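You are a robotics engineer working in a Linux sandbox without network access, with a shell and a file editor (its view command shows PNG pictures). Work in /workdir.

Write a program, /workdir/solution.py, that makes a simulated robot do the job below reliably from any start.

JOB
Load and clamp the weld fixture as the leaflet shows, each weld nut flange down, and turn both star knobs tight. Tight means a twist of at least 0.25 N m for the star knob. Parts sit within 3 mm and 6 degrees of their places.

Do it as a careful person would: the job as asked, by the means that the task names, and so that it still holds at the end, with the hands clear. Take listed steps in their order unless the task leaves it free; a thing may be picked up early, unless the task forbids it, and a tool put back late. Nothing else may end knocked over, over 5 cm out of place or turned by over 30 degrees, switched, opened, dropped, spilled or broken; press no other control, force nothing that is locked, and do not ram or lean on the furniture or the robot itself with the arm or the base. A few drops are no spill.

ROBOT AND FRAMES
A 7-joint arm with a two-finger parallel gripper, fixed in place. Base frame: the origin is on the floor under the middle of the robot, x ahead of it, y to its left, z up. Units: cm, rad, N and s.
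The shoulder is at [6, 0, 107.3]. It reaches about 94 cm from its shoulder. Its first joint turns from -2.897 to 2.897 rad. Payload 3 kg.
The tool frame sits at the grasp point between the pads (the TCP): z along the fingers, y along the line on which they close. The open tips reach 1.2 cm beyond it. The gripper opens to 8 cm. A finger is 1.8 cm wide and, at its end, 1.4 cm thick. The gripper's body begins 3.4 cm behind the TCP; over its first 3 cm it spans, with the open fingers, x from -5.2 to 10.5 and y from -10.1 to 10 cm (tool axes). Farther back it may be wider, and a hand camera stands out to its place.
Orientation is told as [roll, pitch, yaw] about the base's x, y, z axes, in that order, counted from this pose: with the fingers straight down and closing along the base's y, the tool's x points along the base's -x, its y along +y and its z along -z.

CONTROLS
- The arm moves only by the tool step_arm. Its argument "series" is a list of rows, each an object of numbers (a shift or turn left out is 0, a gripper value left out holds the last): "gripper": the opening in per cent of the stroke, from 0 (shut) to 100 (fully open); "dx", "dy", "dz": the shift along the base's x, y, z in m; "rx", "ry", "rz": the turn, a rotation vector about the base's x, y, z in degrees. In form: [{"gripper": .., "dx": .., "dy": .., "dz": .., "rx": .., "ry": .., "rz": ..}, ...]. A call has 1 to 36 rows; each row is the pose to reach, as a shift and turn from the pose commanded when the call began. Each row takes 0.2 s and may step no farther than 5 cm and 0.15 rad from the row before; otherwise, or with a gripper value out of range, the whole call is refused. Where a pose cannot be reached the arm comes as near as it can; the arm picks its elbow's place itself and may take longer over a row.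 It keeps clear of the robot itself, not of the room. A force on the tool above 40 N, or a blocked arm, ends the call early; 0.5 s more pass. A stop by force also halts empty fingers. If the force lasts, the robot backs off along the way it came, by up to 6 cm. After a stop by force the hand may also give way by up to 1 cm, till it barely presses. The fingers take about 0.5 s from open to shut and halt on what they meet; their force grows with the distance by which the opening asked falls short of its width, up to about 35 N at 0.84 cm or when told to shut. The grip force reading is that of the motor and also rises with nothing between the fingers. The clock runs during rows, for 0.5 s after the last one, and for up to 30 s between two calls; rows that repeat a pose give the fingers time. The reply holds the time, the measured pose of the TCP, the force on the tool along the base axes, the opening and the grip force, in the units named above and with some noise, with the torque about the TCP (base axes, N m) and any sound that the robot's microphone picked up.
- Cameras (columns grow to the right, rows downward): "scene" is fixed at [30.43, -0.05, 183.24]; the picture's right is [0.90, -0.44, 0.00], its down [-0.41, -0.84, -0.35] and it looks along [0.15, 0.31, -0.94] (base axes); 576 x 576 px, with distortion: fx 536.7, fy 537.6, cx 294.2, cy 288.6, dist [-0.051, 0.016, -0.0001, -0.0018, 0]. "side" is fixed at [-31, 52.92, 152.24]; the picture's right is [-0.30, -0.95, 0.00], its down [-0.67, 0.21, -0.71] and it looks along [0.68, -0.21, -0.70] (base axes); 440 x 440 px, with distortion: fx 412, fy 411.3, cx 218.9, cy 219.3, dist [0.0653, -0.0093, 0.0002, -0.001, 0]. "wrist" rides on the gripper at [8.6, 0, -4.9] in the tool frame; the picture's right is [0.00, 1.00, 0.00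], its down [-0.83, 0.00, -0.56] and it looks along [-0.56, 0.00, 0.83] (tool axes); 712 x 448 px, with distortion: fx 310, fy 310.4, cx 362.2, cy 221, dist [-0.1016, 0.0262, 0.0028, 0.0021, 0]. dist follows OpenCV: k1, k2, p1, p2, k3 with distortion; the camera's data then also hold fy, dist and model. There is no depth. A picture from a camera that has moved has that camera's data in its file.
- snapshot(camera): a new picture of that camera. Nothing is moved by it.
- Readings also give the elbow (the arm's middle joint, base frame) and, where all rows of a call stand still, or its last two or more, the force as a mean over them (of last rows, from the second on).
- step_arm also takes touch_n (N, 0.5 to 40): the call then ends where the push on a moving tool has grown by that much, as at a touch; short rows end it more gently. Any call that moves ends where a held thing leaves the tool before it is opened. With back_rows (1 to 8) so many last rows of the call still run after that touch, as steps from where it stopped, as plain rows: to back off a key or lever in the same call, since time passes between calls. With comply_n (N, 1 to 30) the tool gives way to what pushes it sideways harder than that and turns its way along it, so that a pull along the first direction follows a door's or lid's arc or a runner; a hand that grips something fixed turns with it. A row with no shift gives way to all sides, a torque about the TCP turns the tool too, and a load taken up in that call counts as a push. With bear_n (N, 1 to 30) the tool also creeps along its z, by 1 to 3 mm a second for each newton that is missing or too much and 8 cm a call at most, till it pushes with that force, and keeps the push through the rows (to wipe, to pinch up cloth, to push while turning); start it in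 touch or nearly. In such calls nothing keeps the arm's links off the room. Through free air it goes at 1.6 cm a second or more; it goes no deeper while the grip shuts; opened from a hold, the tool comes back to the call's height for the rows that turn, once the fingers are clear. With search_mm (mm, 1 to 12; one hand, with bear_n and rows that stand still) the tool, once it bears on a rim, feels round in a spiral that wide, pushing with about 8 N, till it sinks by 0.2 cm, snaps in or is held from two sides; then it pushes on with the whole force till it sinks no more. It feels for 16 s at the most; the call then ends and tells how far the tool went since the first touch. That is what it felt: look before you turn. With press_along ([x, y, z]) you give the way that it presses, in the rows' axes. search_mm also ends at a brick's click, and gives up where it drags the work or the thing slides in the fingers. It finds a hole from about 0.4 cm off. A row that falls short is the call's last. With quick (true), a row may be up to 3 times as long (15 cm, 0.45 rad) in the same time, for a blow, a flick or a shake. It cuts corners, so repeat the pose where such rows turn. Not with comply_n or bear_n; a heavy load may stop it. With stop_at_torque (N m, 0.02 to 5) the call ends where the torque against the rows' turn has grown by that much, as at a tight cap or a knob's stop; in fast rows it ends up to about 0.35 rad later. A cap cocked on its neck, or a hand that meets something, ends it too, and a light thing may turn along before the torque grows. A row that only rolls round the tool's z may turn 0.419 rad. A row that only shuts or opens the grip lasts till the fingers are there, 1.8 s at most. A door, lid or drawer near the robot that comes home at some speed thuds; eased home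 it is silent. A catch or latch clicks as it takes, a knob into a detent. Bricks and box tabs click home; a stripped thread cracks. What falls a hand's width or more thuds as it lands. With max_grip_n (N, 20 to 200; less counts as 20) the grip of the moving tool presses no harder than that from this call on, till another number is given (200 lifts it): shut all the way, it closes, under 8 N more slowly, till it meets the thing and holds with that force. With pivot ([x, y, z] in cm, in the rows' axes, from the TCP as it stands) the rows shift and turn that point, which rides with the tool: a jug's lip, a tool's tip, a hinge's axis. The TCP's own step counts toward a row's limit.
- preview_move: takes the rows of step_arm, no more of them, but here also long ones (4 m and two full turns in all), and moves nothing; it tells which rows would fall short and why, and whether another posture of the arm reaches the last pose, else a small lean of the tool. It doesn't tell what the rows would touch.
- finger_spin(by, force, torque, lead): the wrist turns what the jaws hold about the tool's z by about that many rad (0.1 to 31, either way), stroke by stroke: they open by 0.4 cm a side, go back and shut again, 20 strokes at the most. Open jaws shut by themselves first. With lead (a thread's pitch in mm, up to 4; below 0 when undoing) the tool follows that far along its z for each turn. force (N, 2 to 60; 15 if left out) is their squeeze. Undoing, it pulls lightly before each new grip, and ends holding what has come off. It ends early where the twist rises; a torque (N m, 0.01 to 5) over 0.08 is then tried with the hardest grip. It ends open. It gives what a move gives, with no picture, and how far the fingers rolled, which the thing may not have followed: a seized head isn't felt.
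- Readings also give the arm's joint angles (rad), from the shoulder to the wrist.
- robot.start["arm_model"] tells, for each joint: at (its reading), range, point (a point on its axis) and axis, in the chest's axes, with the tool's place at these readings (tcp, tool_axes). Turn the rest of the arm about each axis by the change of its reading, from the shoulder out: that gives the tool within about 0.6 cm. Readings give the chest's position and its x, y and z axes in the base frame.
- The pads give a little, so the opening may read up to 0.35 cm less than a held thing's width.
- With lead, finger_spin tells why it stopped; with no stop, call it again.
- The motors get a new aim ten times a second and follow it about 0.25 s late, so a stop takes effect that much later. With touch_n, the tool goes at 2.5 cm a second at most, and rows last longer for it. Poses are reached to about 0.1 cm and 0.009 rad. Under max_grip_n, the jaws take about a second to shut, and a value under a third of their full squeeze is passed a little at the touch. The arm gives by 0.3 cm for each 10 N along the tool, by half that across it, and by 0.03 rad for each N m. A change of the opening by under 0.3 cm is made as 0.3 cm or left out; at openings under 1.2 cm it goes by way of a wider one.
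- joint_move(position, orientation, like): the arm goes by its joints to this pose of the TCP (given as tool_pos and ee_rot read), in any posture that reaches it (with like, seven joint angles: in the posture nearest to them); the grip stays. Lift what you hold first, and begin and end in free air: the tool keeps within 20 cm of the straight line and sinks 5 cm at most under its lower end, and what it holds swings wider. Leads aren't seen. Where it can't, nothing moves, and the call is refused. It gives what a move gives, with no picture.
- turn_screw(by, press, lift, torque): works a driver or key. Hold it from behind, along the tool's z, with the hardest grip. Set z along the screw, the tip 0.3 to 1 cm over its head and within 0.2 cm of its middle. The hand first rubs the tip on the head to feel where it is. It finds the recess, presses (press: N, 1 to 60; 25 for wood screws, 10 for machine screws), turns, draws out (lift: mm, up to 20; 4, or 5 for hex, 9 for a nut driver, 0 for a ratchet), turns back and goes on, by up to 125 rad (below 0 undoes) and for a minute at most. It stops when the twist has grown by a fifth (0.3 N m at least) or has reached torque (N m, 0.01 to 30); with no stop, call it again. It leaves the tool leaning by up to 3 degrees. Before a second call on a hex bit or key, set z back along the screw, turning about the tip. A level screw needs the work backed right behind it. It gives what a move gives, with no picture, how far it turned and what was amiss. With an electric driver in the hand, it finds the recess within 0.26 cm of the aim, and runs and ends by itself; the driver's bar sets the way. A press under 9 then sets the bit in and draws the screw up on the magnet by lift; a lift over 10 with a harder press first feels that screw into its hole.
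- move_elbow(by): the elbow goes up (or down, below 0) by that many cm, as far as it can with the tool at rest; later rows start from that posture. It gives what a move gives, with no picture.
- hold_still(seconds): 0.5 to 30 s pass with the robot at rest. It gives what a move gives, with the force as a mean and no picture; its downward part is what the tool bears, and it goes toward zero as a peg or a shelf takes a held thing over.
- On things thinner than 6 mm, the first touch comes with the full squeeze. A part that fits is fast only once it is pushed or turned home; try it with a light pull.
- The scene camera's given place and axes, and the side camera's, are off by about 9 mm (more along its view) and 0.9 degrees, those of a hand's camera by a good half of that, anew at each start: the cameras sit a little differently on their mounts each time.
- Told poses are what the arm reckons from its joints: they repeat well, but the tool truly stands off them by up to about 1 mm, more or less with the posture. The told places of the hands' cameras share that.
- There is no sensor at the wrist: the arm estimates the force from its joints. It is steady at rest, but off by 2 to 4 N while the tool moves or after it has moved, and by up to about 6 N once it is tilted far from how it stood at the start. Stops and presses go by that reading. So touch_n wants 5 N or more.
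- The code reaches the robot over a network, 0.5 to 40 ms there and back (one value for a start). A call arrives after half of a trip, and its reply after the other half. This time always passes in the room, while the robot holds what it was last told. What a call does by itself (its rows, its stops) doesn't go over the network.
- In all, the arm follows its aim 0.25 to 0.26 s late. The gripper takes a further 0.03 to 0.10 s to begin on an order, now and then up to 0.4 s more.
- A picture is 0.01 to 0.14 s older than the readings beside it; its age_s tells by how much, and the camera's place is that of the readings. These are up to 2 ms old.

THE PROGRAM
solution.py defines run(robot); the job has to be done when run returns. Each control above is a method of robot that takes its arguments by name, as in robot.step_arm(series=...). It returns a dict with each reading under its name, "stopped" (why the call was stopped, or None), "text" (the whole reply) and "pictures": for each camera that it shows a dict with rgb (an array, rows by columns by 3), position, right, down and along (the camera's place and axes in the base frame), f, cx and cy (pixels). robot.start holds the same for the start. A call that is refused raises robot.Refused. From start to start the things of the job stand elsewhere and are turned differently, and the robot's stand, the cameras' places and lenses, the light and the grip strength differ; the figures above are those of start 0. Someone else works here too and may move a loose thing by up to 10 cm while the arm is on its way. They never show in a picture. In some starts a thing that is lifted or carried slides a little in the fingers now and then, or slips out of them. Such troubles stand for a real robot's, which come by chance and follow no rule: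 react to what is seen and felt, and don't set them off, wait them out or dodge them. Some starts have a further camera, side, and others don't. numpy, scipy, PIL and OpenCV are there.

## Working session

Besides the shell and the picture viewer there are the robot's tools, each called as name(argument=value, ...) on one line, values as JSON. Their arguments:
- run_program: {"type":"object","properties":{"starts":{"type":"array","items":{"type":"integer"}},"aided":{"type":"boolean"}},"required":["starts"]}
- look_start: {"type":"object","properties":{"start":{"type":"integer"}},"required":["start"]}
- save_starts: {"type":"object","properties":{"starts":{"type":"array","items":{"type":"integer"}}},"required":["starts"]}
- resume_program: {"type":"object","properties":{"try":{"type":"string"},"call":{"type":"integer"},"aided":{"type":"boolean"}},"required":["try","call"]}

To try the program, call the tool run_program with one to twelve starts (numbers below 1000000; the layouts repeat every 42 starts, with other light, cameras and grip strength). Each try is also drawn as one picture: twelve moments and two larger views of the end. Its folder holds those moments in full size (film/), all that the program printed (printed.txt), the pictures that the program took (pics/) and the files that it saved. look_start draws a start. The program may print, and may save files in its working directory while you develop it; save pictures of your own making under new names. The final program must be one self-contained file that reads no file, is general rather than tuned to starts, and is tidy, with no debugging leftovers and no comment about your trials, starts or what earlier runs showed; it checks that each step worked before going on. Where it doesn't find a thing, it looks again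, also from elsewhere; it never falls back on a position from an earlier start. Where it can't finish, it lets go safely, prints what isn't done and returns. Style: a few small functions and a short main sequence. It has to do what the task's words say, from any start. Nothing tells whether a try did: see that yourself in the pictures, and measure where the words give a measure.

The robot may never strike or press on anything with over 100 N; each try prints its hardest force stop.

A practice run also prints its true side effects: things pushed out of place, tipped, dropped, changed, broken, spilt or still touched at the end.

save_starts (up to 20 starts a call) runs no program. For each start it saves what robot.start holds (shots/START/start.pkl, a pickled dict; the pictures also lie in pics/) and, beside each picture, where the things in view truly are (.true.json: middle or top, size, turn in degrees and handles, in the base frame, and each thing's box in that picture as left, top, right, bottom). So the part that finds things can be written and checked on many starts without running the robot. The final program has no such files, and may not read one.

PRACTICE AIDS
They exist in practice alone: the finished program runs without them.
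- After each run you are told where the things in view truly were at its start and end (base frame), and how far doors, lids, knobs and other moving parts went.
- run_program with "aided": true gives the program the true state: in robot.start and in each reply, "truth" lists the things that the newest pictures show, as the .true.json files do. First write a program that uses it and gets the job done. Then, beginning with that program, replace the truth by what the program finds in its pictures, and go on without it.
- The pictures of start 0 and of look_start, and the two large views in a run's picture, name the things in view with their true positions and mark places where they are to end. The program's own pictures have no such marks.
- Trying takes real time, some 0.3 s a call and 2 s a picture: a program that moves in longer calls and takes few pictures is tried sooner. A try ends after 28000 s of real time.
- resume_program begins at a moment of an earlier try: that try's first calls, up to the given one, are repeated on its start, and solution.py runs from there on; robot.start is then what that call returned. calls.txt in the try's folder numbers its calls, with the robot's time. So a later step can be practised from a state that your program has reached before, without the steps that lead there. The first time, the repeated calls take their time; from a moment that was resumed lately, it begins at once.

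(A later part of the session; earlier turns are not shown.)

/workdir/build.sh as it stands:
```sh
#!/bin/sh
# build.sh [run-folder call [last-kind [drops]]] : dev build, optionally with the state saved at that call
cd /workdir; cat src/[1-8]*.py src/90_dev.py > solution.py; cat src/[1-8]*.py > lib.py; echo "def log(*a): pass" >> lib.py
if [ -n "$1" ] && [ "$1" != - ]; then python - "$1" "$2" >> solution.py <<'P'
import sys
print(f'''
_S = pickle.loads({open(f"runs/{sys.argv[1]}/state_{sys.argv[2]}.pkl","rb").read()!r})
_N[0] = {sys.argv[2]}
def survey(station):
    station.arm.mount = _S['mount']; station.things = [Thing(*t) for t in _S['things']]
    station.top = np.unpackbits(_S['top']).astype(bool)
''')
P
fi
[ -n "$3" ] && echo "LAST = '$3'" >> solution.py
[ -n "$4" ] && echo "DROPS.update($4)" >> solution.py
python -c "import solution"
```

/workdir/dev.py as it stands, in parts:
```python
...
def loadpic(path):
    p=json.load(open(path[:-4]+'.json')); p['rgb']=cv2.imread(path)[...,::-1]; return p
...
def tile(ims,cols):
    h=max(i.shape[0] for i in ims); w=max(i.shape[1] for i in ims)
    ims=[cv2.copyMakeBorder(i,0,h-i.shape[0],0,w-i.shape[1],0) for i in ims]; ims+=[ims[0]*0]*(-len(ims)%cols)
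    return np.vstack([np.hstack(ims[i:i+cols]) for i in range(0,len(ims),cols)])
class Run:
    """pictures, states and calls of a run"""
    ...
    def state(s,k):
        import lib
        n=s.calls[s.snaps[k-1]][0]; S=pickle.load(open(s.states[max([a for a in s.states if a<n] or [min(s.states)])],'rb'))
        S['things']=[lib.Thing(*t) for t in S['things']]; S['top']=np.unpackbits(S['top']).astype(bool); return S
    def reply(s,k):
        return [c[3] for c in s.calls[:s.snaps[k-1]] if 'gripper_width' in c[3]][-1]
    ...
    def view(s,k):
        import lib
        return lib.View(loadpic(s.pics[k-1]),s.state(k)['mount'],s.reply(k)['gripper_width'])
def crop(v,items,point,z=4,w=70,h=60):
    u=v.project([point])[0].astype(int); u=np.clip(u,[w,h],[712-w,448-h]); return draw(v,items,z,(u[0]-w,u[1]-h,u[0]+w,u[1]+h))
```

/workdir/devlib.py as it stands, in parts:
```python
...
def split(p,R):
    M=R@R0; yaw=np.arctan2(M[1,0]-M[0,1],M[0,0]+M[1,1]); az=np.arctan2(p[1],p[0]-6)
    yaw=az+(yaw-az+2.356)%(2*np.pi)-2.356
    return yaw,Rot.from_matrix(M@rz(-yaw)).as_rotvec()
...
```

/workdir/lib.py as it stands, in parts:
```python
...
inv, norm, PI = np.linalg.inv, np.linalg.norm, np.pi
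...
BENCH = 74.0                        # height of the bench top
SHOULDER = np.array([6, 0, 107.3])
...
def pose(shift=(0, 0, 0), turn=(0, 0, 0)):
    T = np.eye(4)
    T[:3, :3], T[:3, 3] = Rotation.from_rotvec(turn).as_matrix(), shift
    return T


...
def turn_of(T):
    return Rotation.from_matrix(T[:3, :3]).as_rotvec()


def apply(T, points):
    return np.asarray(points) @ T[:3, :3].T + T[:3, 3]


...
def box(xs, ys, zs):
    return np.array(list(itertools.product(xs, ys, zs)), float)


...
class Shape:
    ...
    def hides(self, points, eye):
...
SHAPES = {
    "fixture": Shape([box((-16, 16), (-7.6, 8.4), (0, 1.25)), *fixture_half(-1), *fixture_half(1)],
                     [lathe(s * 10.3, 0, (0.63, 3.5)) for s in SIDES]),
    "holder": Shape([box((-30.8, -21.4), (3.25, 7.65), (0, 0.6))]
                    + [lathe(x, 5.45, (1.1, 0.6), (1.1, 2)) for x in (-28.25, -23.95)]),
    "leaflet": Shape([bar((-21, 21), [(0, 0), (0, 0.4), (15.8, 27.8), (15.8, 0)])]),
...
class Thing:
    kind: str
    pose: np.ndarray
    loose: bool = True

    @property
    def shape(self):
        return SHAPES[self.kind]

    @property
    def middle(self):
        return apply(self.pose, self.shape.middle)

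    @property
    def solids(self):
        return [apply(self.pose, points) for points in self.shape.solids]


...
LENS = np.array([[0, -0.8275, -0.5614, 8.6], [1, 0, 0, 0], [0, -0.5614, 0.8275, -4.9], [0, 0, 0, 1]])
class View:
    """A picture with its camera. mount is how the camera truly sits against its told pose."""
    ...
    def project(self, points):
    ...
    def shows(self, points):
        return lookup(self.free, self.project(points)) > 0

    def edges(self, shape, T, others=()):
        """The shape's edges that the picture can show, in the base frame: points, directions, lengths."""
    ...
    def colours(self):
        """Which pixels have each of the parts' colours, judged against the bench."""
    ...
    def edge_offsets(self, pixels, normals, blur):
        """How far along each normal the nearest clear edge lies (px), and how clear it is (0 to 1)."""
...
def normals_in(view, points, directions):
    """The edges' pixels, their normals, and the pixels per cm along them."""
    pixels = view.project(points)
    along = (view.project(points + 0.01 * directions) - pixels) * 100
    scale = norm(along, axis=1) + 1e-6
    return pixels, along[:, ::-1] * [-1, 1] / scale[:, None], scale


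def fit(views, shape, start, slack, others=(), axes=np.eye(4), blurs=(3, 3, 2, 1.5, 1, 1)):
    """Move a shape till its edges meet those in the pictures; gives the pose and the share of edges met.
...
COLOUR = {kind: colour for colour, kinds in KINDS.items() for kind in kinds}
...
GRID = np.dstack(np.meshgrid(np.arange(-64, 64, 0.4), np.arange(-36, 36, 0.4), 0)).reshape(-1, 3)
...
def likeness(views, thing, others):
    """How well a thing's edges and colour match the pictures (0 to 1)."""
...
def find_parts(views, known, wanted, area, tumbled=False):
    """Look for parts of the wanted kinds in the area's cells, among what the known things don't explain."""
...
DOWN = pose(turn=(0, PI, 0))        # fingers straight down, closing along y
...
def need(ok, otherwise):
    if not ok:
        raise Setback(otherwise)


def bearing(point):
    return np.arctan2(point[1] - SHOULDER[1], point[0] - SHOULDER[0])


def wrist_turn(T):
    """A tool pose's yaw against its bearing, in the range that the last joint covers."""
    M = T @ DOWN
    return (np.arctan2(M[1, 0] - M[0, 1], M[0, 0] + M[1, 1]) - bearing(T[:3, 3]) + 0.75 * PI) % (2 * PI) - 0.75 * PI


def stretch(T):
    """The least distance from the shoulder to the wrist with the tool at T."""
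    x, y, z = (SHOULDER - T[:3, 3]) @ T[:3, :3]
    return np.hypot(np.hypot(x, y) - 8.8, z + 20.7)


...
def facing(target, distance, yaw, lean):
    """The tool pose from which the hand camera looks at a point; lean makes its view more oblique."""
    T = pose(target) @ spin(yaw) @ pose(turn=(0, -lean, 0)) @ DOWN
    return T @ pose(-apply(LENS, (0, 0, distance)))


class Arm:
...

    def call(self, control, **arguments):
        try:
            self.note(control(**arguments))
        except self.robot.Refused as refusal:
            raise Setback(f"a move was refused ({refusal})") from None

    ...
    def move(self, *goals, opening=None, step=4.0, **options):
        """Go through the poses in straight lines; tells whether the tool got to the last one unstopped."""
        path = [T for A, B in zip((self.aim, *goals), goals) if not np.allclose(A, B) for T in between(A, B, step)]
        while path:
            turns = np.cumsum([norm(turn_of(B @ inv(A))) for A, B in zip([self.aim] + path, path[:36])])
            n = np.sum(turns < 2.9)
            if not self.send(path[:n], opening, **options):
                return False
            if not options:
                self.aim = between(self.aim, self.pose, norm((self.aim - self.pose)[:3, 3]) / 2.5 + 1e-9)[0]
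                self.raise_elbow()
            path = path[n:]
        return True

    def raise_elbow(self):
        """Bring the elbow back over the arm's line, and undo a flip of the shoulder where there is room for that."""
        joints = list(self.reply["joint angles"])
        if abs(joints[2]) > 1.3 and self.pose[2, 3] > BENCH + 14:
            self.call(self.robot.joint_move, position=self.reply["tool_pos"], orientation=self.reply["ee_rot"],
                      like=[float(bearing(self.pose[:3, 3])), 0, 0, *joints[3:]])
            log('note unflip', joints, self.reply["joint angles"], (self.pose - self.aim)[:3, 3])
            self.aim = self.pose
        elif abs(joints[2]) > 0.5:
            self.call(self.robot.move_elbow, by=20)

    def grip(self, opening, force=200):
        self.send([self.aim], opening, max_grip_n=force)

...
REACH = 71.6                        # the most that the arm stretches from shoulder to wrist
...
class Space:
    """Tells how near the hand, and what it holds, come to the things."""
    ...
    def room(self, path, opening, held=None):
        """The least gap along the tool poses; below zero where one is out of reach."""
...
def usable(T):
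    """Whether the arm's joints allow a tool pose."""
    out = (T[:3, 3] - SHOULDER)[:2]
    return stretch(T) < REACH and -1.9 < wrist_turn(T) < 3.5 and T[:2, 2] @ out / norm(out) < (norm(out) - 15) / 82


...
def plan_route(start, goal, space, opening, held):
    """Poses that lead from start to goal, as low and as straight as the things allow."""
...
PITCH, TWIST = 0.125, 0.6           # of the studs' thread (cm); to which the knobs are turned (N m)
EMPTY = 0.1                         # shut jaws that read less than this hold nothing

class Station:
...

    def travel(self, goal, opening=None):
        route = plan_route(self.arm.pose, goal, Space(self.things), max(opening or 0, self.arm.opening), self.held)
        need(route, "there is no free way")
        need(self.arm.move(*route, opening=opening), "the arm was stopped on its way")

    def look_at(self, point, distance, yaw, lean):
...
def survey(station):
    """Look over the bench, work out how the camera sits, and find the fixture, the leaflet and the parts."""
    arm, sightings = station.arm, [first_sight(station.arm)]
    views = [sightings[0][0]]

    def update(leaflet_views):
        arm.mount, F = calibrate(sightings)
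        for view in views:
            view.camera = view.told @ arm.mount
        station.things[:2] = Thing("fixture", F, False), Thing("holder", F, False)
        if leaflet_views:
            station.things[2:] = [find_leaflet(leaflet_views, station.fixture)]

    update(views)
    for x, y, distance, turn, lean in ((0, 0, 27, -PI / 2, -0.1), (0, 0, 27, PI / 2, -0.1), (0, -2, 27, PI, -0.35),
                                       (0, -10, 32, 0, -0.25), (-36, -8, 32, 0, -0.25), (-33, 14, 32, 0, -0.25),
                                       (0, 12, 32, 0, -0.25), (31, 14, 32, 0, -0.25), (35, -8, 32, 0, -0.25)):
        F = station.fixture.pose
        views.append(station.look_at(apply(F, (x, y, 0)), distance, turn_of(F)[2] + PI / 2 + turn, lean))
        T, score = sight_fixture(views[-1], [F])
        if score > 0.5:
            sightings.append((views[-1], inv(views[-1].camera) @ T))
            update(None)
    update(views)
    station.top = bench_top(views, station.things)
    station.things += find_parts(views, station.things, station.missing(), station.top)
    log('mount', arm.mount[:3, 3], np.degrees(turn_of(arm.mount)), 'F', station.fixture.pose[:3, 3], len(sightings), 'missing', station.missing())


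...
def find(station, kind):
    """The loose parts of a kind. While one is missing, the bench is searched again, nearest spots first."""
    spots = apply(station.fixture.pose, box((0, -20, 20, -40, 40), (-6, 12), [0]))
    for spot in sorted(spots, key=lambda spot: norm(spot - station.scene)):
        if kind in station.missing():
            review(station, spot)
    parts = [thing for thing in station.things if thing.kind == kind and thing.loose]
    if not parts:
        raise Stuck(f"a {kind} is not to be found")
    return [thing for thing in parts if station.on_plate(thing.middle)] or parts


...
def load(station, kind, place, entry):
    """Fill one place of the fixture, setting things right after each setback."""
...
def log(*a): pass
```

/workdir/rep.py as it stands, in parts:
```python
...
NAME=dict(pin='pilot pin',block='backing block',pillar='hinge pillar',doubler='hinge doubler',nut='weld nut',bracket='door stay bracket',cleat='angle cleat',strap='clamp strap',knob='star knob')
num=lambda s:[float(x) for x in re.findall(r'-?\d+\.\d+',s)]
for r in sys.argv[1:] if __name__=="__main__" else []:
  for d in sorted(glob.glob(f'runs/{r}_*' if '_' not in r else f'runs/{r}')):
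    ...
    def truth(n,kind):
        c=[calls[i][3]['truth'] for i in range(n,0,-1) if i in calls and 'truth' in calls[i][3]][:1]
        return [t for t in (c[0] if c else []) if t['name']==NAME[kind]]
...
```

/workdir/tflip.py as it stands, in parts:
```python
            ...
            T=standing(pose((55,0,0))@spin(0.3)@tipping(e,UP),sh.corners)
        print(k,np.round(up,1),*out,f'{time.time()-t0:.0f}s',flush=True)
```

```bash
cd /workdir && python - <<'E'
import pickle,numpy as np,lib,cv2
from lib import *
L=pickle.load(open('layouts.pkl','rb'))
P=[];Fs=[]
for s,w in L.items():
    F=w['F']; Fs.append((s,len(w['parts']),*apply(inv(F),SHOULDER)[:2].round(0),round(np.degrees(turn_of(F)[2]))))
    P+=[apply(inv(F)@T,SHAPES[k].middle) for k,T in w['parts']]
P=np.array(P); print(len(P),P.min(0),P.max(0)); print(Fs)
print(P[abs(P[:,0])>47].round(0)[:,:2].tolist())
r=[norm(T[:2,3]-SHOULDER[:2]) for w in L.values() for k,T in w['parts']]; print(np.percentile(r,[0,1,5,50,95,99,100]))
E
```

```text
672 [-51.69649238 -24.71040507   0.45294538] [49.1364963  24.31824606  3.07773363]
[(0, 16, np.float64(-6.0), np.float64(-57.0), -45), (1, 16, np.float64(-0.0), np.float64(-61.0), -90), (2, 16, np.float64(-1.0), np.float64(-52.0), -45), (3, 16, np.float64(4.0), np.float64(-57.0), -45), (4, 16, np.float64(-0.0), np.float64(-56.0), -90), (5, 16, np.float64(-11.0), np.float64(-62.0), -45), (6, 16, np.float64(-11.0), np.float64(-52.0), -45), (7, 16, np.float64(5.0), np.float64(-61.0), -90), (8, 16, np.float64(9.0), np.float64(-57.0), -45), (9, 16, np.float64(-1.0), np.float64(-62.0), -45), (10, 16, np.float64(-10.0), np.float64(-56.0), -90), (11, 16, np.float64(14.0), np.float64(-52.0), -45), (12, 16, np.float64(-6.0), np.float64(-57.0), -45), (13, 16, np.float64(-0.0), np.float64(-61.0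), -90), (14, 16, np.float64(-10.0), np.float64(-46.0), -90), (15, 16, np.float64(-11.0), np.float64(-52.0), -45), (16, 16, np.float64(4.0), np.float64(-52.0), -45), (17, 16, np.float64(9.0), np.float64(-52.0), -45), (18, 16, np.float64(9.0), np.float64(-52.0), -45), (19, 16, np.float64(4.0), np.float64(-52.0), -45), (20, 16, np.float64(4.0), np.float64(-62.0), -45), (21, 16, np.float64(-1.0), np.float64(-62.0), -45), (22, 16, np.float64(4.0), np.float64(-52.0), -45), (23, 16, np.float64(-11.0), np.float64(-57.0), -45), (24, 16, np.float64(-21.0), np.float64(-57.0), -45), (25, 16, np.float64(-1.0), np.float64(-62.0), -45), (26, 16, np.float64(-10.0), np.float64(-51.0), -90), (27, 16, np.float64(-6.0), np.float64(-52.0), -45), (28, 16, np.float64(4.0), np.float64(-62.0), -45), (29, 16, np.float64(-5.0), np.float64(-50.0), -90), (30, 16, np.float64(-11.0), np.float64(-62.0), -45), (31, 16, np.float64(5.0), np.float64(-45.0), -90), (32, 16, np.float64(-6.0), np.float64(-57.0), -45), (33, 16, np.float64(20.0), np.float64(-51.0), -90), (34, 16, np.float64(4.0), np.float64(-52.0), -45), (35, 16, np.float64(-1.0), np.float64(-67.0), -45), (36, 16, np.float64(-1.0), np.float64(-57.0), -45), (37, 16, np.float64(-1.0), np.float64(-57.0), -45), (38, 16, np.float64(-1.0), np.float64(-52.0), -45), (39, 16, np.float64(4.0), np.float64(-52.0), -45), (40, 16, np.float64(5.0), np.float64(-45.0), -90), (41, 16, np.float64(4.0), np.float64(-57.0), -45)]
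[[48.0, 13.0], [-50.0, -10.0], [47.0, 3.0], [47.0, -12.0], [-51.0, 4.0], [-47.0, -14.0], [-48.0, -15.0], [47.0, -5.0], [-48.0, -5.0], [-48.0, -18.0], [-52.0, -16.0], [47.0, -15.0], [49.0, -5.0], [-47.0, -15.0], [49.0, -5.0], [-48.0, 14.0], [-48.0, -11.0], [-48.0, -8.0], [-47.0, -13.0], [-51.0, 0.0], [-49.0, 1.0], [-52.0, -15.0], [-51.0, -11.0]]
[26.25452342 32.54849901 37.30384388 60.95917305 81.46466414 85.84404148
 88.77775622]
```

```bash
cd /workdir && cat > tcover.py <<'E'
import pickle,numpy as np,lib,cv2,sys
from lib import *
from dev import *
L=pickle.load(open('layouts.pkl','rb'))
pic=loadpic('start0/pics/000_wrist.png')
def mk(T):
    C=T@LENS; p=dict(pic); p.update(right=C[:3,0],down=C[:3,1],along=C[:3,2],position=C[:3,3]); return View(p,opening=8)
def test(VIEWS):
  bad=[];rs=[]
  for s,w in L.items():
    F=w['F']; things=[Thing('fixture',F,False),Thing('holder',F,False),Thing('leaflet',w['leaflet'],False)]; space=Space(things)
    views=[mk(facing(F[:3,3],46,bearing(F[:3,3]),-0.15))]
    for x,y,d,turn,lean in VIEWS:
        T=facing(apply(F,(x,y,0)),d,turn_of(F)[2]+PI/2+turn,lean)
        for _ in range(40):
            if stretch(T)<REACH-1.5 and space.room([T],8)>1.5: break
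            T=pose((*(SHOULDER-T[:3,3])[:2]/70,0))@T
        views.append(mk(T)); rs.append(norm((T[:3,3]-SHOULDER)[:2]))
    for k,T in w['parts']:
        m=apply(T,SHAPES[k].middle); pts=m+box((-3,3),(-3,3),[0]) 
        n=sum(v.shows(pts)&~things[2].shape.hides(apply(inv(things[2].pose),pts),apply(inv(things[2].pose),v.camera[:3,3])) for v in views)
        if n.min()<2: bad.append((s,k,*apply(inv(F),m)[:2].round().astype(int).tolist(),n.tolist()))
  print(len(bad),bad[:14],'r',np.percentile(rs,[0,2,10]).round())
A=((0, 0, 27, -PI / 2, -0.1), (0, 0, 27, PI / 2, -0.1), (0, -2, 27, PI, -0.35))
test(A+tuple((x,y,32,0,-.25) for x,y in ((0,-10),(-36,-8),(-33,14),(0,12),(31,14),(35,-8))))
test(A+tuple((x,y,32,0,-.25) for x,y in ((0,-10),(-28,-12),(-46,-10),(-36,14),(0,12),(34,14),(46,-10),(28,-12))))
test(A+tuple((x,y,34,0,-.25) for x,y in ((0,-10),(-30,-10),(-48,-8),(-36,12),(0,12),(36,12),(48,-8),(30,-10))))
E
python tcover.py
```

```text
34 [(0, 'doubler', -47, -7, [2, 1, 2, 3]), (3, 'doubler', -50, -10, [1, 1, 2, 3]), (9, 'nut', -46, -12, [2, 1, 2, 3]), (10, 'doubler', -47, -11, [2, 1, 2, 1]), (12, 'nut', -43, -19, [2, 1, 3, 2]), (13, 'nut', -48, -15, [2, 1, 2, 1]), (16, 'doubler', -48, -18, [1, 1, 2, 2]), (18, 'cleat', 46, -18, [1, 2, 1, 2]), (19, 'bracket', 44, -19, [2, 2, 1, 2]), (19, 'doubler', -52, -16, [1, 1, 2, 1]), (20, 'doubler', -43, -20, [1, 1, 3, 2]), (20, 'cleat', 47, -17, [1, 2, 1, 2]), (22, 'pin', -19, 22, [4, 3, 2, 1]), (22, 'cleat', 47, -15, [1, 2, 1, 2])] r [32. 39. 45.]
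6 [(4, 'bracket', 30, 20, [6, 5, 2, 1]), (22, 'pin', -19, 22, [5, 2, 2, 1]), (22, 'nut', -14, 19, [8, 6, 0, 4]), (34, 'pin', -29, 24, [3, 2, 2, 1]), (37, 'pin', -28, 22, [4, 2, 1, 1]), (37, 'nut', -13, 15, [9, 7, 7, 0])] r [32. 38. 44.]
3 [(22, 'pin', -19, 22, [5, 3, 5, 1]), (22, 'nut', -14, 19, [8, 6, 0, 5]), (37, 'nut', -13, 15, [9, 7, 8, 0])] r [31. 38. 45.]
```

```bash
cd /workdir && python - <<'E'
import numpy as np
def q6(r,z,th):
    zt=np.array([np.sin(th),-np.cos(th)]); u=np.array([np.cos(th),np.sin(th)])
    W=np.array([r,z-107.3])-20.7*zt-8.8*u; d=np.hypot(*W)
    if d>71.9: return np.nan
    a=np.arccos((d*d+39.28**2-32.66**2)/(2*d*39.28)); slope=np.arctan2(W[1],W[0])-a-0.2116
    return slope+np.pi/2-th
for r in range(30,95,5):
    th=np.arange(-.5,1.2,.01); q=np.array([q6(r,76,t) for t in th]); 
    print(r,round(q6(r,76,0),2),[round(th[np.nanargmin(abs(q-v))],2) for v in (0.15,0,-.5)])
E
grep -h "note unflip" runs/*/log.txt | head; python - <<'E'
import pickle,glob,numpy as np
for d in sorted(glob.glob('/workdir/runs/01[45]_*')+glob.glob('/workdir/runs/02*')):
    try: c=pickle.load(open(d+'/calls.pkl','rb'))
    except Exception: continue
    q=np.array([o['joint angles'] for _,_,_,o in c if 'joint angles' in o]); print(d[-11:],abs(q[:,2]).max().round(2),abs(q[:,4]).max().round(2),q[:,5].min().round(2),sum('out of reach' in o['text'] for _,n,_,o in c if n=='step_arm'),end=' | ')
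E
```

```text
30 -0.08 [np.float64(-0.14), np.float64(-0.05), np.float64(0.22)]
35 0.02 [np.float64(-0.08), np.float64(0.01), np.float64(0.29)]
40 0.11 [np.float64(-0.03), np.float64(0.07), np.float64(0.36)]
45 0.2 [np.float64(0.03), np.float64(0.12), np.float64(0.42)]
50 0.29 [np.float64(0.09), np.float64(0.18), np.float64(0.49)]
55 0.38 [np.float64(0.15), np.float64(0.24), np.float64(0.56)]
60 0.48 [np.float64(0.21), np.float64(0.31), np.float64(0.63)]
65 0.59 [np.float64(0.28), np.float64(0.37), np.float64(0.7)]
70 0.71 [np.float64(0.35), np.float64(0.45), np.float64(0.78)]
75 0.86 [np.float64(0.43), np.float64(0.52), np.float64(0.88)]
80 nan [np.float64(0.52), np.float64(0.62), np.float64(0.99)]
85 nan [np.float64(0.64), np.float64(0.74), np.float64(1.18)]
/014_start1 0.92 0.55 0.07 0 | /014_start2 1.12 2.09 -0.01 0 | /014_start3 0.85 0.61 0.12 0 | /014_start4 1.17 0.83 0.09 0 | 015_start10 1.2 0.56 -0.05 0 | 015_start11 0.6 0.62 0.1 0 | 015_start12 0.98 0.82 0.05 0 | /015_start5 0.66 0.76 -0.32 0 | /015_start6 1.16 0.89 0.06 0 | /015_start7 0.62 0.65 0.19 0 | /015_start8 0.81 0.7 0.05 0 | /015_start9 0.71 0.81 0.15 0 | 020_start15 1.28 1.91 -0.27 0 | 020_start16 2.86 1.87 -0.18 15 | 020_start17 1.07 1.76 -0.07 0 | 021_start16 0.78 2.33 0.5 0 | 022_start16 0.62 1.86 -0.02 0 | 023_start18 0.81 2.85 -0.31 17 | 023_start19 0.7 2.88 -0.58 16 | 023_start20 0.56 0.54 0.26 0 | 023_start21 0.92 1.73 -0.2 0 | Traceback (most recent call last):
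  File "<stdin>", line 10, in <module>
    raise ValueError("All-NaN slice encountered")
ValueError: All-NaN slice encountered
```

```bash
cd /workdir && python rep.py 023_start20 023_start21 | cut -c1-900
```

```text
## runs/023_start20 169/66 Stopped, because a pin could not be loaded. Not done: pin, block, pill
 [10] ['cleat'];
 24/10 pin: [11]DROP @-13,-8; [14](no 0.42); [14]saw pin 0.64 @-13,-9,2.5 t0 m0.39; [14](no 0.38); [14](no 0.25); [14](no 0.36); [14](no 0.30); [14](no 0.19); [14](no 0.16); [14](no 0.13); [14](no 0.39); [14](no 0.23); [14]saw cleat 0.56 @2,4,1.2 t0 m0.49 WRONG e18.65 t0; [15]! the pin didn't come up @-13,-8,8; [18]saw pin 0.77 @-10,-9,0.9 t103 m0.38;
 64/21 pin: [21]! the pin is out of the hand's reach @-10,-0,10; [24]saw pin 0.68 @-10,-9,0.9 t103 m0.29; [24]! the pin is out of the hand's reach @-5,-8,17; [27](no 0.33); [27]saw pin 0.75 @-10,-9,0.9 t103 m0.34; [27]! the pin is out of the hand's reach @-5,-8,17; [30]saw pin 0.72 @-10,-9,0.8 t103 m0.33; [30]! the pin is out of the hand's reach @-5,-8,17; [33]saw pin 0.72 @-10,-9,0.9 t103 m0.32; [33]! the pin is out of the hand's reach @-5,-8,17; [36]saw pin 0.69 @-10,-9,0.8 t103 m0.3; [36]! the pin is out of the hand's reach @-5,-8,17; [39](no 0.31); [39]saw pin 0.73 @-11,-9,0.9 t103 m0.34; [39]! the pin is out of the hand's reach @-5,-8,17; [42]saw pin 0.68 @-10,-9,0.8 t103 m0.3; [42]! the pin is out of the hand's reach @-5,-8,17; [45]saw pin 0.74 @-10,-9,0.8 t103 m0.36; [45]! the pin is out of the hand's reach @-5,-8,17; [48]saw pin 0.72 @-10,-9,0.9 t103 m0.33; [48]! the pin is out o
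## runs/023_start21 373/114 Stopped, because a nut could not be loaded. Not done: nut, nut, nut, n

 25/10 pin: [11]DROP @-13,-1; [14](no 0.24); [14]saw pin 0.47 @-13,-6,1.9 t104 m0.22 WRONG e0.45 t100; [14]fetch up-0.2 c1.1; [15]refit 0.4 s0.58; [15]grip 2.46/1.15; [18]saw pin 0.46 @-24,-13,0.8 t100 m0.23;
 67/21 pin: [21]fetch up-0.2 c0.6; [22]refit 0.0 s0.42;
 96/28 block: [29]DROP @-4,-0; [32]saw block 0.64 @1,-8,2.6 t124 m0.27; [32]fetch up-0.6 c0.9;
 139/39 pillar: [40]DROP @1,-2; [43](no 0.31); [43](no 0.11); [43](no 0.07); [43](no 0.28); [43](no 0.11); [43](no 0.07); [43](no 0.22); [43](no 0.27); [43]saw pillar 0.53 @2,-4,2.9 t16 m0.3; [43]fetch up1.0 c1.0;
 181/50 doubler: [51]DROP @-10,-3; [54]saw doubler 0.83 @-15,-11,0.7 t179 m0.46; [54]fetch up-1.0 c1.2; [60]inhand 0.31 slid [0.28, 0.02, 0.03, 0.07, 0.73];
 256/68 nut: [69]DROP @-9,-4; [72]saw nut 0.83 @-11,-4,1.9 t178 m0.23; [72]! the nut is out of the hand's reach @-4,-4,16; [75]saw nut 0.84 @-11,-4,1.9 t178 m0.2; [75]! the nut is out of the hand's reach @-6,-3,18; [78]saw nut 0.85 @-11,-4,1.9 t178 m0.21; [78]! the nut is out of the hand's reach @-6,-4,18; [81]saw nut 0.85 @-11,-4,1.9 t178 m0.2; [81]! the nut is out of the hand's reach @-6,-4,18; [84]saw nut 0.85 @-11,-4,1.9 t177 m0.2; [84]! the nut is out of the hand's reach @-6,-4,18; [87]saw nut 0.84 @-11,-4,1.8 t178 m0.2; [87]! the nut is out of the hand's reach @-6,-4,18; [90]saw nut 0.85 @-11,-4,1.9 t177 m0.19; [90]! the nut is out of the hand's reach @-6,-3,18; [93]saw nut 0.85 @-11,-4,1.9 t177 m0.21; [93]! the nut is out of the hand's reach @-6,-4,18; [96]saw nut 0.86 @-11,-4,1.9 t177 m0.22; [96]! the nut is out of the hand's reach @-6,-4,18; [99]saw nut 0.84 @-11,-4,1.9 t177 m0.
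```

```bash
cd /workdir && python - <<'E'
from dev import *
import lib
ims=[]
for r,ks,p in (('023_start20',(15,16,17,22),(-10,-9,1)),('023_start21',(70,71,72,73),(-11,-4,2))):
    R=Run(r)
    for k in ks:
        v=R.view(k); F=R.state(k)['things'][0].pose
        ims.append(crop(v,[],lib.apply(F,p),2,80,70))
cv2.imwrite('v/a.png',tile(ims,4))
E
```

```text
(no output)
```

View /workdir/v/a.png

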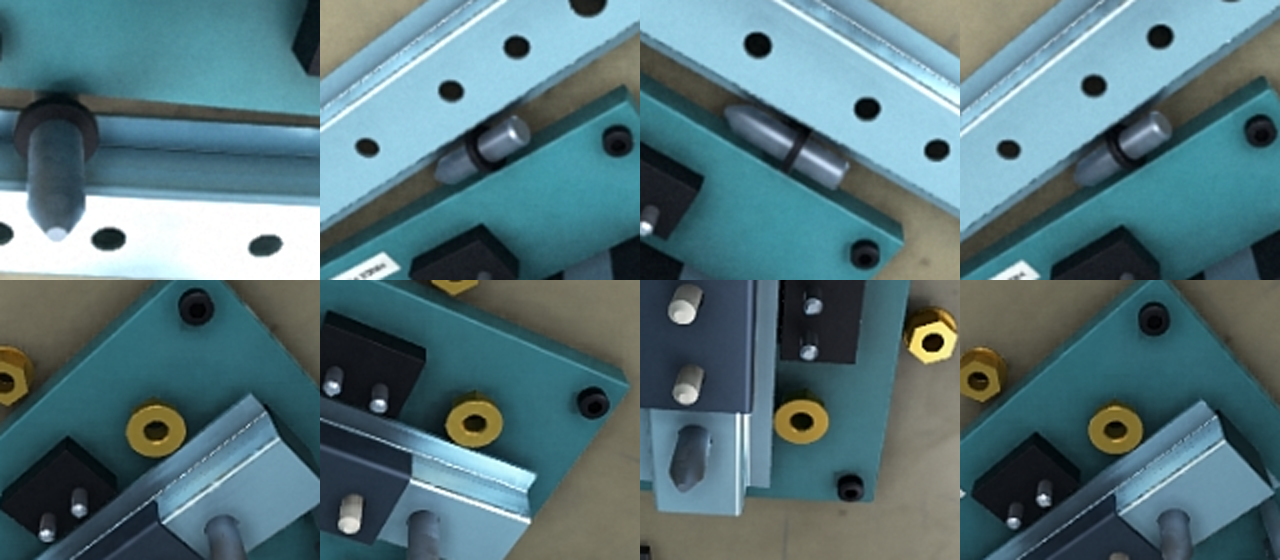

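```bash
cd /workdir && python - <<'E'
import re
def sub(f,a,b):
    s=open(f).read(); assert s.count(a)==1,(f,a,s.count(a)); open(f,'w').write(s.replace(a,b))
sub('src/35_plan.py','''    """Whether the arm's joints allow a tool pose."""
    out = (T[:3, 3] - SHOULDER)[:2]
    return stretch(T) < REACH and -1.9 < wrist_turn(T) < 3.5 and T[:2, 2] @ out / norm(out) < (norm(out) - 15) / 82
''','''    """Whether the arm's joints allow a tool pose. The wrist would flip if the tool leant out past the forearm."""
    out = (T[:3, 3] - SHOULDER)[:2]
    return stretch(T) < REACH and -1.9 < wrist_turn(T) < 3.5 and T[:2, 2] @ out / norm(out) < max(norm(out) - 35, 5) / 80
''')
s=open('src/30_arm.py').read()
a=s.index('    def raise_elbow'); b=s.index('    def grip')
s=s[:a]+'''    def untwist(self, T):
        """Go by the joints to a pose in free air, ending in the usual posture."""
        log('note untwist', self.reply["joint angles"], self.pose[:3, 3])
        self.call(self.robot.joint_move, position=T[:3, 3].tolist(),
                  orientation=Rotation.from_matrix((T @ DOWN)[:3, :3]).as_euler("xyz").tolist(),
                  like=[float(bearing(T[:3, 3])), 0, 0, 2.2, 0, 1, -float(wrist_turn(T))])
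        log('note untwisted', self.reply["joint angles"], self.pose[:3, 3])
        self.aim = self.pose

'''+s[b:]
s=s.replace('''                self.raise_elbow()
''','''                if 0.5 < abs(self.reply["joint angles"][2]) < 1.6:
                    self.call(self.robot.move_elbow, by=20)
''')
s=s.replace('''    def call(self, control''','''    @property
    def twisted(self):
        """Whether the shoulder or the wrist has swung far round from the usual posture."""
        return abs(self.reply["joint angles"][2]) > 1.4 or abs(self.reply["joint angles"][4]) > 2.2

    def call(self, control''')
open('src/30_arm.py','w').write(s)
sub('src/40_job.py','''    def travel(self, goal, opening=None):
        route = plan_route(self.arm.pose, goal, Space(self.things), max(opening or 0, self.arm.opening), self.held)
        need(route, "there is no free way")
        need(self.arm.move(*route, opening=opening), "the arm was stopped on its way")
''','''    def go(self, goal, opening=None):
        """Move clear of all things; tells whether the joints let the tool get there."""
        route = plan_route(self.arm.pose, goal, Space(self.things), max(opening or 0, self.arm.opening), self.held)
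        need(route, "there is no free way")
        there = self.arm.move(*route, opening=opening)
        need(there or not self.arm.reply["stopped"], "the arm was stopped on its way")
        return there

    def travel(self, goal, opening=None):
        """Go to a pose, by way of a fresh posture if the present one won't do."""
        if self.arm.twisted and not self.held or not self.go(goal, opening):
            high, way = self.arm.pose.copy(), bearing(self.arm.pose[:3, 3])
            high[:3, 3] = SHOULDER + (48 * np.cos(way), 48 * np.sin(way), 0)
            self.go(high)
            need(self.arm.pose[2, 3] > BENCH + 20, "the arm can't get up")
            self.arm.untwist(high)
            need(self.go(goal, opening), "the arm doesn't reach")
''')
sub('src/40_job.py','''    for x, y, distance, turn, lean in ((0, 0, 27, -PI / 2, -0.1), (0, 0, 27, PI / 2, -0.1), (0, -2, 27, PI, -0.35),
                                       (0, -10, 32, 0, -0.25), (-36, -8, 32, 0, -0.25), (-33, 14, 32, 0, -0.25),
                                       (0, 12, 32, 0, -0.25), (31, 14, 32, 0, -0.25), (35, -8, 32, 0, -0.25)):
''','''    round_fixture = [(0, 0, 27, -PI / 2, -0.1), (0, 0, 27, PI / 2, -0.1), (0, -2, 27, PI, -0.35)]
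    for x, y, distance, turn, lean in round_fixture + [(x, y, 33, 0, -0.25) for x, y in LOOKOUTS]:
''')
sub('src/40_job.py','''EMPTY = 0.1 ''','''LOOKOUTS = [(0, -10), (-30, -10), (-48, -8), (-36, 12), (0, 12), (36, 12), (48, -8), (30, -10)]     # cover the bench
EMPTY = 0.1 ''')
sub('src/40_job.py','box((0, -20, 20, -40, 40), (-6, 12), [0])','box((0, -21, 21, -42, 42), (-12, 12), [0])')
E
cat > tfind.py <<'E'
"""replay the reviews of runs against the truth"""
import sys,re,time,glob,lib
from dev import *
from rep import NAME,num
from lib import *
KIND={v:k for k,v in NAME.items()}
def cases(run):
    R=Run(run); kind=None; seen=[]
    for l in R.log:
        w=l.split()
        if len(w)<2: continue
        if w[1]=='=====': kind=w[2]
        if w[1]=='review':
            k=int(w[0].split('/')[1]); p=np.array(num(l)[:3]); S=R.state(k)
            tr={}
            for j in (k-2,k-1,k):
                for t in R.truth(j):
                    if t['name'] in KIND: tr[(t['name'],*np.round(t['centre']))]=t
            ts=list(tr.values())
            known=[t for t in S['things'] if not t.loose or norm((t.middle-p)[:2])>22 or any(KIND[u['name']]==t.kind and norm(u['centre']-t.middle)<.5 for u in ts)]
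            new=[u for u in ts if KIND[u['name']]==kind and norm((u['centre']-p)[:2])<18 and not any(t.kind==kind and norm(u['centre']-t.middle)<.7 for t in known[3:])]
            if len(new)!=1 or any(norm(np.subtract(new[0]['centre'],c))<.4 for c in seen): continue
            seen.append(new[0]['centre'])
            yield R,k,p,S,known,kind,new[0]
def one(R,k,p,S,known,kind,u,verbose=False):
    F=known[0].pose; views=[R.view(j) for j in (k-2,k-1,k)]; L=[]
    lib.log=lambda *a: L.append(a) if a[0]=='seed' else None
    area=S['top']&(norm((apply(F,GRID)-p)[:,:2],axis=1)<22); t0=time.time()
    f=find_parts(views,known,[kind],area,kind)
    at=apply(inv(F),u['centre']).round(1); sc=[round(float(a[4]),2) for a in L]
    if f: e=norm(f[0].middle-u['centre']); tl=np.degrees(np.arccos(f[0].pose[2,2])); res=f'e{e:.2f} t{tl:.0f}/{u["tilt"]}'+(' WRONG' if e>.35 or abs(tl-u['tilt'])>7 else '')
    else: res=f'MISSED t{u["tilt"]}'
    print(R.d[5:],k,kind,at.tolist(),res,sc,f'{time.time()-t0:.0f}s',flush=True)
    return views,f,L
if __name__=='__main__':
  for a in sys.argv[1:]:
    a,*ks=a.split(':')
    for d in sorted(glob.glob(f'runs/{a}_*' if '_' not in a else f'runs/{a}')):
        for c in cases(d[5:]):
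            if ks and str(c[1]) not in ks: continue
            if ks or c[6]['tilt']>4 or c[6]['centre'][2]>74.4+SHAPES[c[5]].middle[2]: one(*c)
E
./build.sh && (python tfind.py 023 > /tmp/a.txt 2>&1 & python tfind.py 020 019 022 > /tmp/b.txt 2>&1; wait; cat /tmp/a.txt /tmp/b.txt | cut -c1-170)
```

```text
023_start18 14 pin [-22.7, -1.9, 0.9] e0.25 t97/100 [0.45] 3s
023_start18 21 pin [-45.7, -10.2, 0.9] e0.11 t100/100 [0.52] 3s
023_start18 25 pin [-46.8, -9.7, 0.9] e0.21 t99/100 [0.46] 4s
023_start18 36 block [-9.8, -3.0, 3.7] MISSED t80 [0.21, 0.19] 17s
023_start18 53 pillar [0.7, -9.5, 2.1] e0.05 t14/13 [0.16, 0.29, 0.14, 0.12, 0.14, 0.08, 0.76] 80s
023_start18 60 doubler [-11.8, -11.0, 0.7] e0.13 t179/180 [0.59] 10s
023_start19 14 pin [-10.3, 4.9, 2.5] MISSED t85 [0.27, 0.44, 0.41, 0.39, 0.44, 0.26, 0.4, 0.12, 0.21, 0.2, 0.4, 0.36, 0.05] 42s
023_start19 21 pin [-42.5, -7.2, 0.9] MISSED t100 [0.14, 0.41, 0.14, 0.44, 0.15, 0.1, 0.14, 0.16, 0.15, 0.06, 0.07, 0.05, 0.09] 41s
023_start19 38 block [-3.9, -10.4, 2.1] e0.10 t92/92 [0.57] 7s
023_start20 18 pin [-9.6, -8.5, 1.0] e0.12 t103/103 [0.77] 3s
023_start21 14 pin [-12.7, -6.0, 2.3] e0.45 t104/100 WRONG [0.24, 0.47] 6s
023_start21 18 pin [-23.6, -13.8, 0.9] e0.06 t100/100 [0.46] 3s
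023_start21 32 block [1.1, -7.4, 2.7] e0.15 t124/124 [0.64] 8s
023_start21 43 pillar [1.4, -5.1, 3.2] e0.33 t16/14 [0.31, 0.11, 0.11, 0.07, 0.28, 0.11, 0.07, 0.22, 0.27, 0.53] 107s
023_start21 54 doubler [-15.3, -10.7, 0.7] e0.09 t179/180 [0.83] 10s
023_start21 72 nut [-10.6, -3.9, 1.9] e0.12 t178/180 [0.83] 6s
020_start15 14 pin [-5.6, -13.1, 0.9] e0.17 t99/100 [0.51] 3s
020_start15 21 pin [-21.8, -11.5, 0.9] e0.19 t99/100 [0.65] 3s
020_start15 40 block [-21.1, 10.4, 1.5] e0.17 t90/90 [0.77] 7s
020_start15 54 doubler [-26.4, 8.8, 1.6] e0.05 t26/30 [0.3, 0.66] 20s
020_start15 73 nut [-24.6, -3.5, 0.5] e0.18 t178/180 [0.86] 5s
020_start15 86 nut [-27.6, -7.8, 0.5] e0.20 t177/180 [0.88] 5s
020_start15 94 nut [-28.4, -8.6, 1.0] e0.12 t110/106 [0.65] 5s
020_start15 105 bracket [22.9, 7.2, 2.1] e0.11 t89/90 [0.75] 11s
020_start15 136 knob [24.7, -7.8, 1.0] e7.36 t0/180 WRONG [0.91] 6s
020_start15 147 knob [27.0, -12.5, 1.7] e0.08 t90/90 [0.58] 6s
020_start16 14 pin [-7.2, 11.4, 0.9] e0.13 t99/100 [0.55] 3s
020_start16 48 nut [-34.9, -3.2, 0.5] e0.17 t173/180 WRONG [0.84] 5s
020_start16 61 nut [-41.8, -1.0, 0.5] e0.13 t179/180 [0.91] 5s
020_start16 65 nut [-41.5, -1.6, 0.9] e0.14 t100/104 [0.71] 5s
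020_start16 83 cleat [28.3, 3.2, 0.2] e0.08 t145/145 [0.73] 10s
020_start16 97 strap [19.1, -12.8, 1.0] e0.07 t90/90 [0.94] 11s
020_start16 108 strap [26.4, -10.3, 1.0] e0.13 t90/90 [0.92] 10s
020_start16 112 strap [27.2, -11.2, 1.0] e0.13 t90/90 [0.91] 10s
020_start17 24 block [-12.1, -18.8, 1.5] e0.18 t91/90 [0.68] 8s
020_start17 53 nut [-16.9, 2.9, 0.9] e0.16 t103/104 [0.81] 6s
020_start17 73 bracket [25.8, -5.8, 1.6] e0.14 t98/97 [0.64] 12s
020_start17 106 strap [20.1, -16.5, 1.0] e0.16 t90/90 [0.9] 11s
020_start17 113 strap [27.0, -11.1, 1.0] e0.15 t90/90 [0.94] 11s
020_start17 117 strap [25.9, -10.8, 1.0] e0.14 t90/90 [0.9] 11s
020_start17 121 strap [27.7, -11.4, 1.0] e0.16 t90/90 [0.88] 11s
020_start17 129 strap [30.1, -10.1, 0.6] e0.06 t179/180 [0.87] 11s
020_start17 136 knob [24.1, -2.5, 1.0] e0.14 t179/180 [0.67] 6s
020_start17 143 knob [28.5, -2.2, 1.7] e0.15 t90/90 [0.6] 6s
019_start7 4 nut [-32.8, -9.4, 1.0] e0.21 t104/106 [0.77] 5s
```

```bash
cd /workdir && python - <<'E'
from tfind import *
ims=[]
for r,ks in (('023_start18',(14,36)),('023_start19',(14,21)),('023_start21',(14,))):
    for c in cases(r):
        if c[1] in ks:
            views,f,L=one(*c)
            ims+=[crop(v,[(t.shape,t.pose) for t in f],c[6]['centre'],2,52,48) for v in views]
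            ims+=[crop(v,[],c[6]['centre'],2,52,48) for v in views[:1]]
            v=views[0]; m=v.colours[COLOUR[c[5]]]; v.rgb=np.where(m[...,None],v.rgb,v.rgb*.2+[0,100,0]); ims.append(crop(v,[],c[6]['centre'],2,52,48))
cv2.imwrite('v/a.png',tile(ims,5))
E
```

```text
023_start18 14 pin [-22.7, -1.9, 0.9] e0.25 t97/100 [0.45] 3s
023_start18 36 block [-9.8, -3.0, 3.7] MISSED t80 [0.21, 0.19] 17s
023_start19 14 pin [-10.3, 4.9, 2.5] MISSED t85 [0.27, 0.44, 0.41, 0.39, 0.44, 0.26, 0.4, 0.12, 0.21, 0.2, 0.4, 0.36, 0.05] 41s
023_start19 21 pin [-42.5, -7.2, 0.9] MISSED t100 [0.14, 0.41, 0.14, 0.44, 0.15, 0.1, 0.14, 0.16, 0.15, 0.06, 0.07, 0.05, 0.09] 37s
023_start21 14 pin [-12.7, -6.0, 2.3] e0.45 t104/100 WRONG [0.24, 0.47] 6s
```

View /workdir/v/a.png

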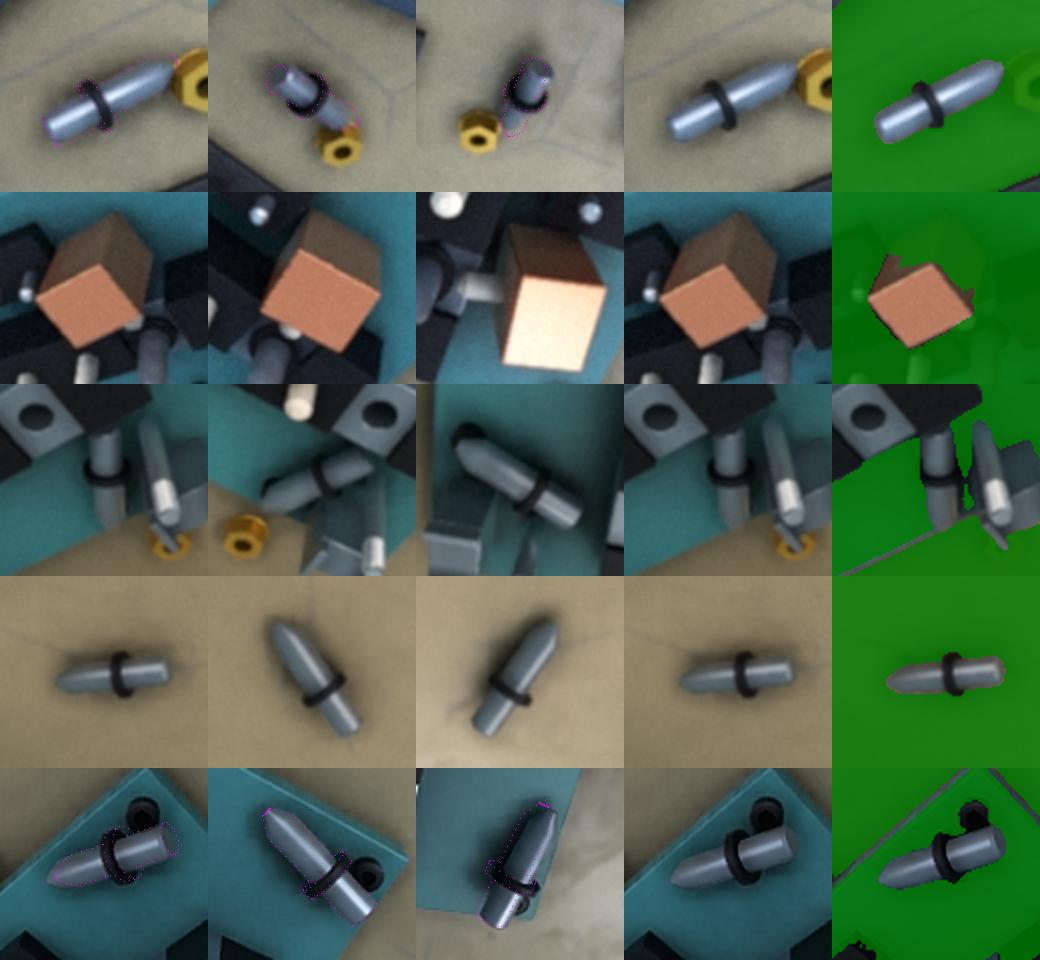

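```bash
cd /workdir && python - <<'E'
from tfind import *
ims=[]
for r,ks in (('023_start18',(21,)),('020_start15',(21,)),('023_start21',(18,))):
    for c in cases(r):
        if c[1] in ks:
            views,f,L=one(*c)
            t=f[0]
            for v in views:
                T,e=fit([v],t.shape,t.pose,(0.1, 0.1, 0.05, 0.005, 0.005, 0.02),blurs=(2,1,1))
                P,D,l=v.edges(t.shape,T); px,n,sc=normals_in(v,P,D); off,cl=v.edge_offsets(px,n,1)
                print(round(e,2),round(likeness([v],t,c[4]),2),'clear',cl.mean().round(2),'off',np.sqrt(np.average(off**2,weights=cl)).round(2))
                u=v.project([t.middle])[0].astype(int); z=5; x0,y0=u-[38,30]
                im=cv2.resize(v.rgb[y0:y0+60,x0:x0+76].astype(np.uint8),None,fx=z,fy=z,interpolation=cv2.INTER_CUBIC)[...,::-1].copy()
                for p,nn,o,k in zip(px,n,off,cl):
                    q=((p-[x0,y0]+.5)*z-.5).round().astype(int); cv2.circle(im,tuple(map(int,q)),1,(0,int(255*k),int(255*(1-k))),-1)
                ims.append(im)
cv2.imwrite('v/a.png',tile(ims,3))
E
```

```text
023_start18 21 pin [-45.7, -10.2, 0.9] e0.11 t100/100 [0.52] 3s
0.45 0.43 clear 0.64 off 1.45
0.56 0.52 clear 0.71 off 0.81
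0.61 0.6 clear 0.83 off 0.92
020_start15 21 pin [-21.8, -11.5, 0.9] e0.19 t99/100 [0.65] 3s
0.66 0.66 clear 0.76 off 0.57
0.59 0.59 clear 0.73 off 0.83
0.7 0.7 clear 0.82 off 0.85
023_start21 18 pin [-23.6, -13.8, 0.9] e0.06 t100/100 [0.46] 3s
0.47 0.41 clear 0.65 off 1.06
0.49 0.43 clear 0.74 off 1.17
0.56 0.54 clear 0.8 off 0.97
```

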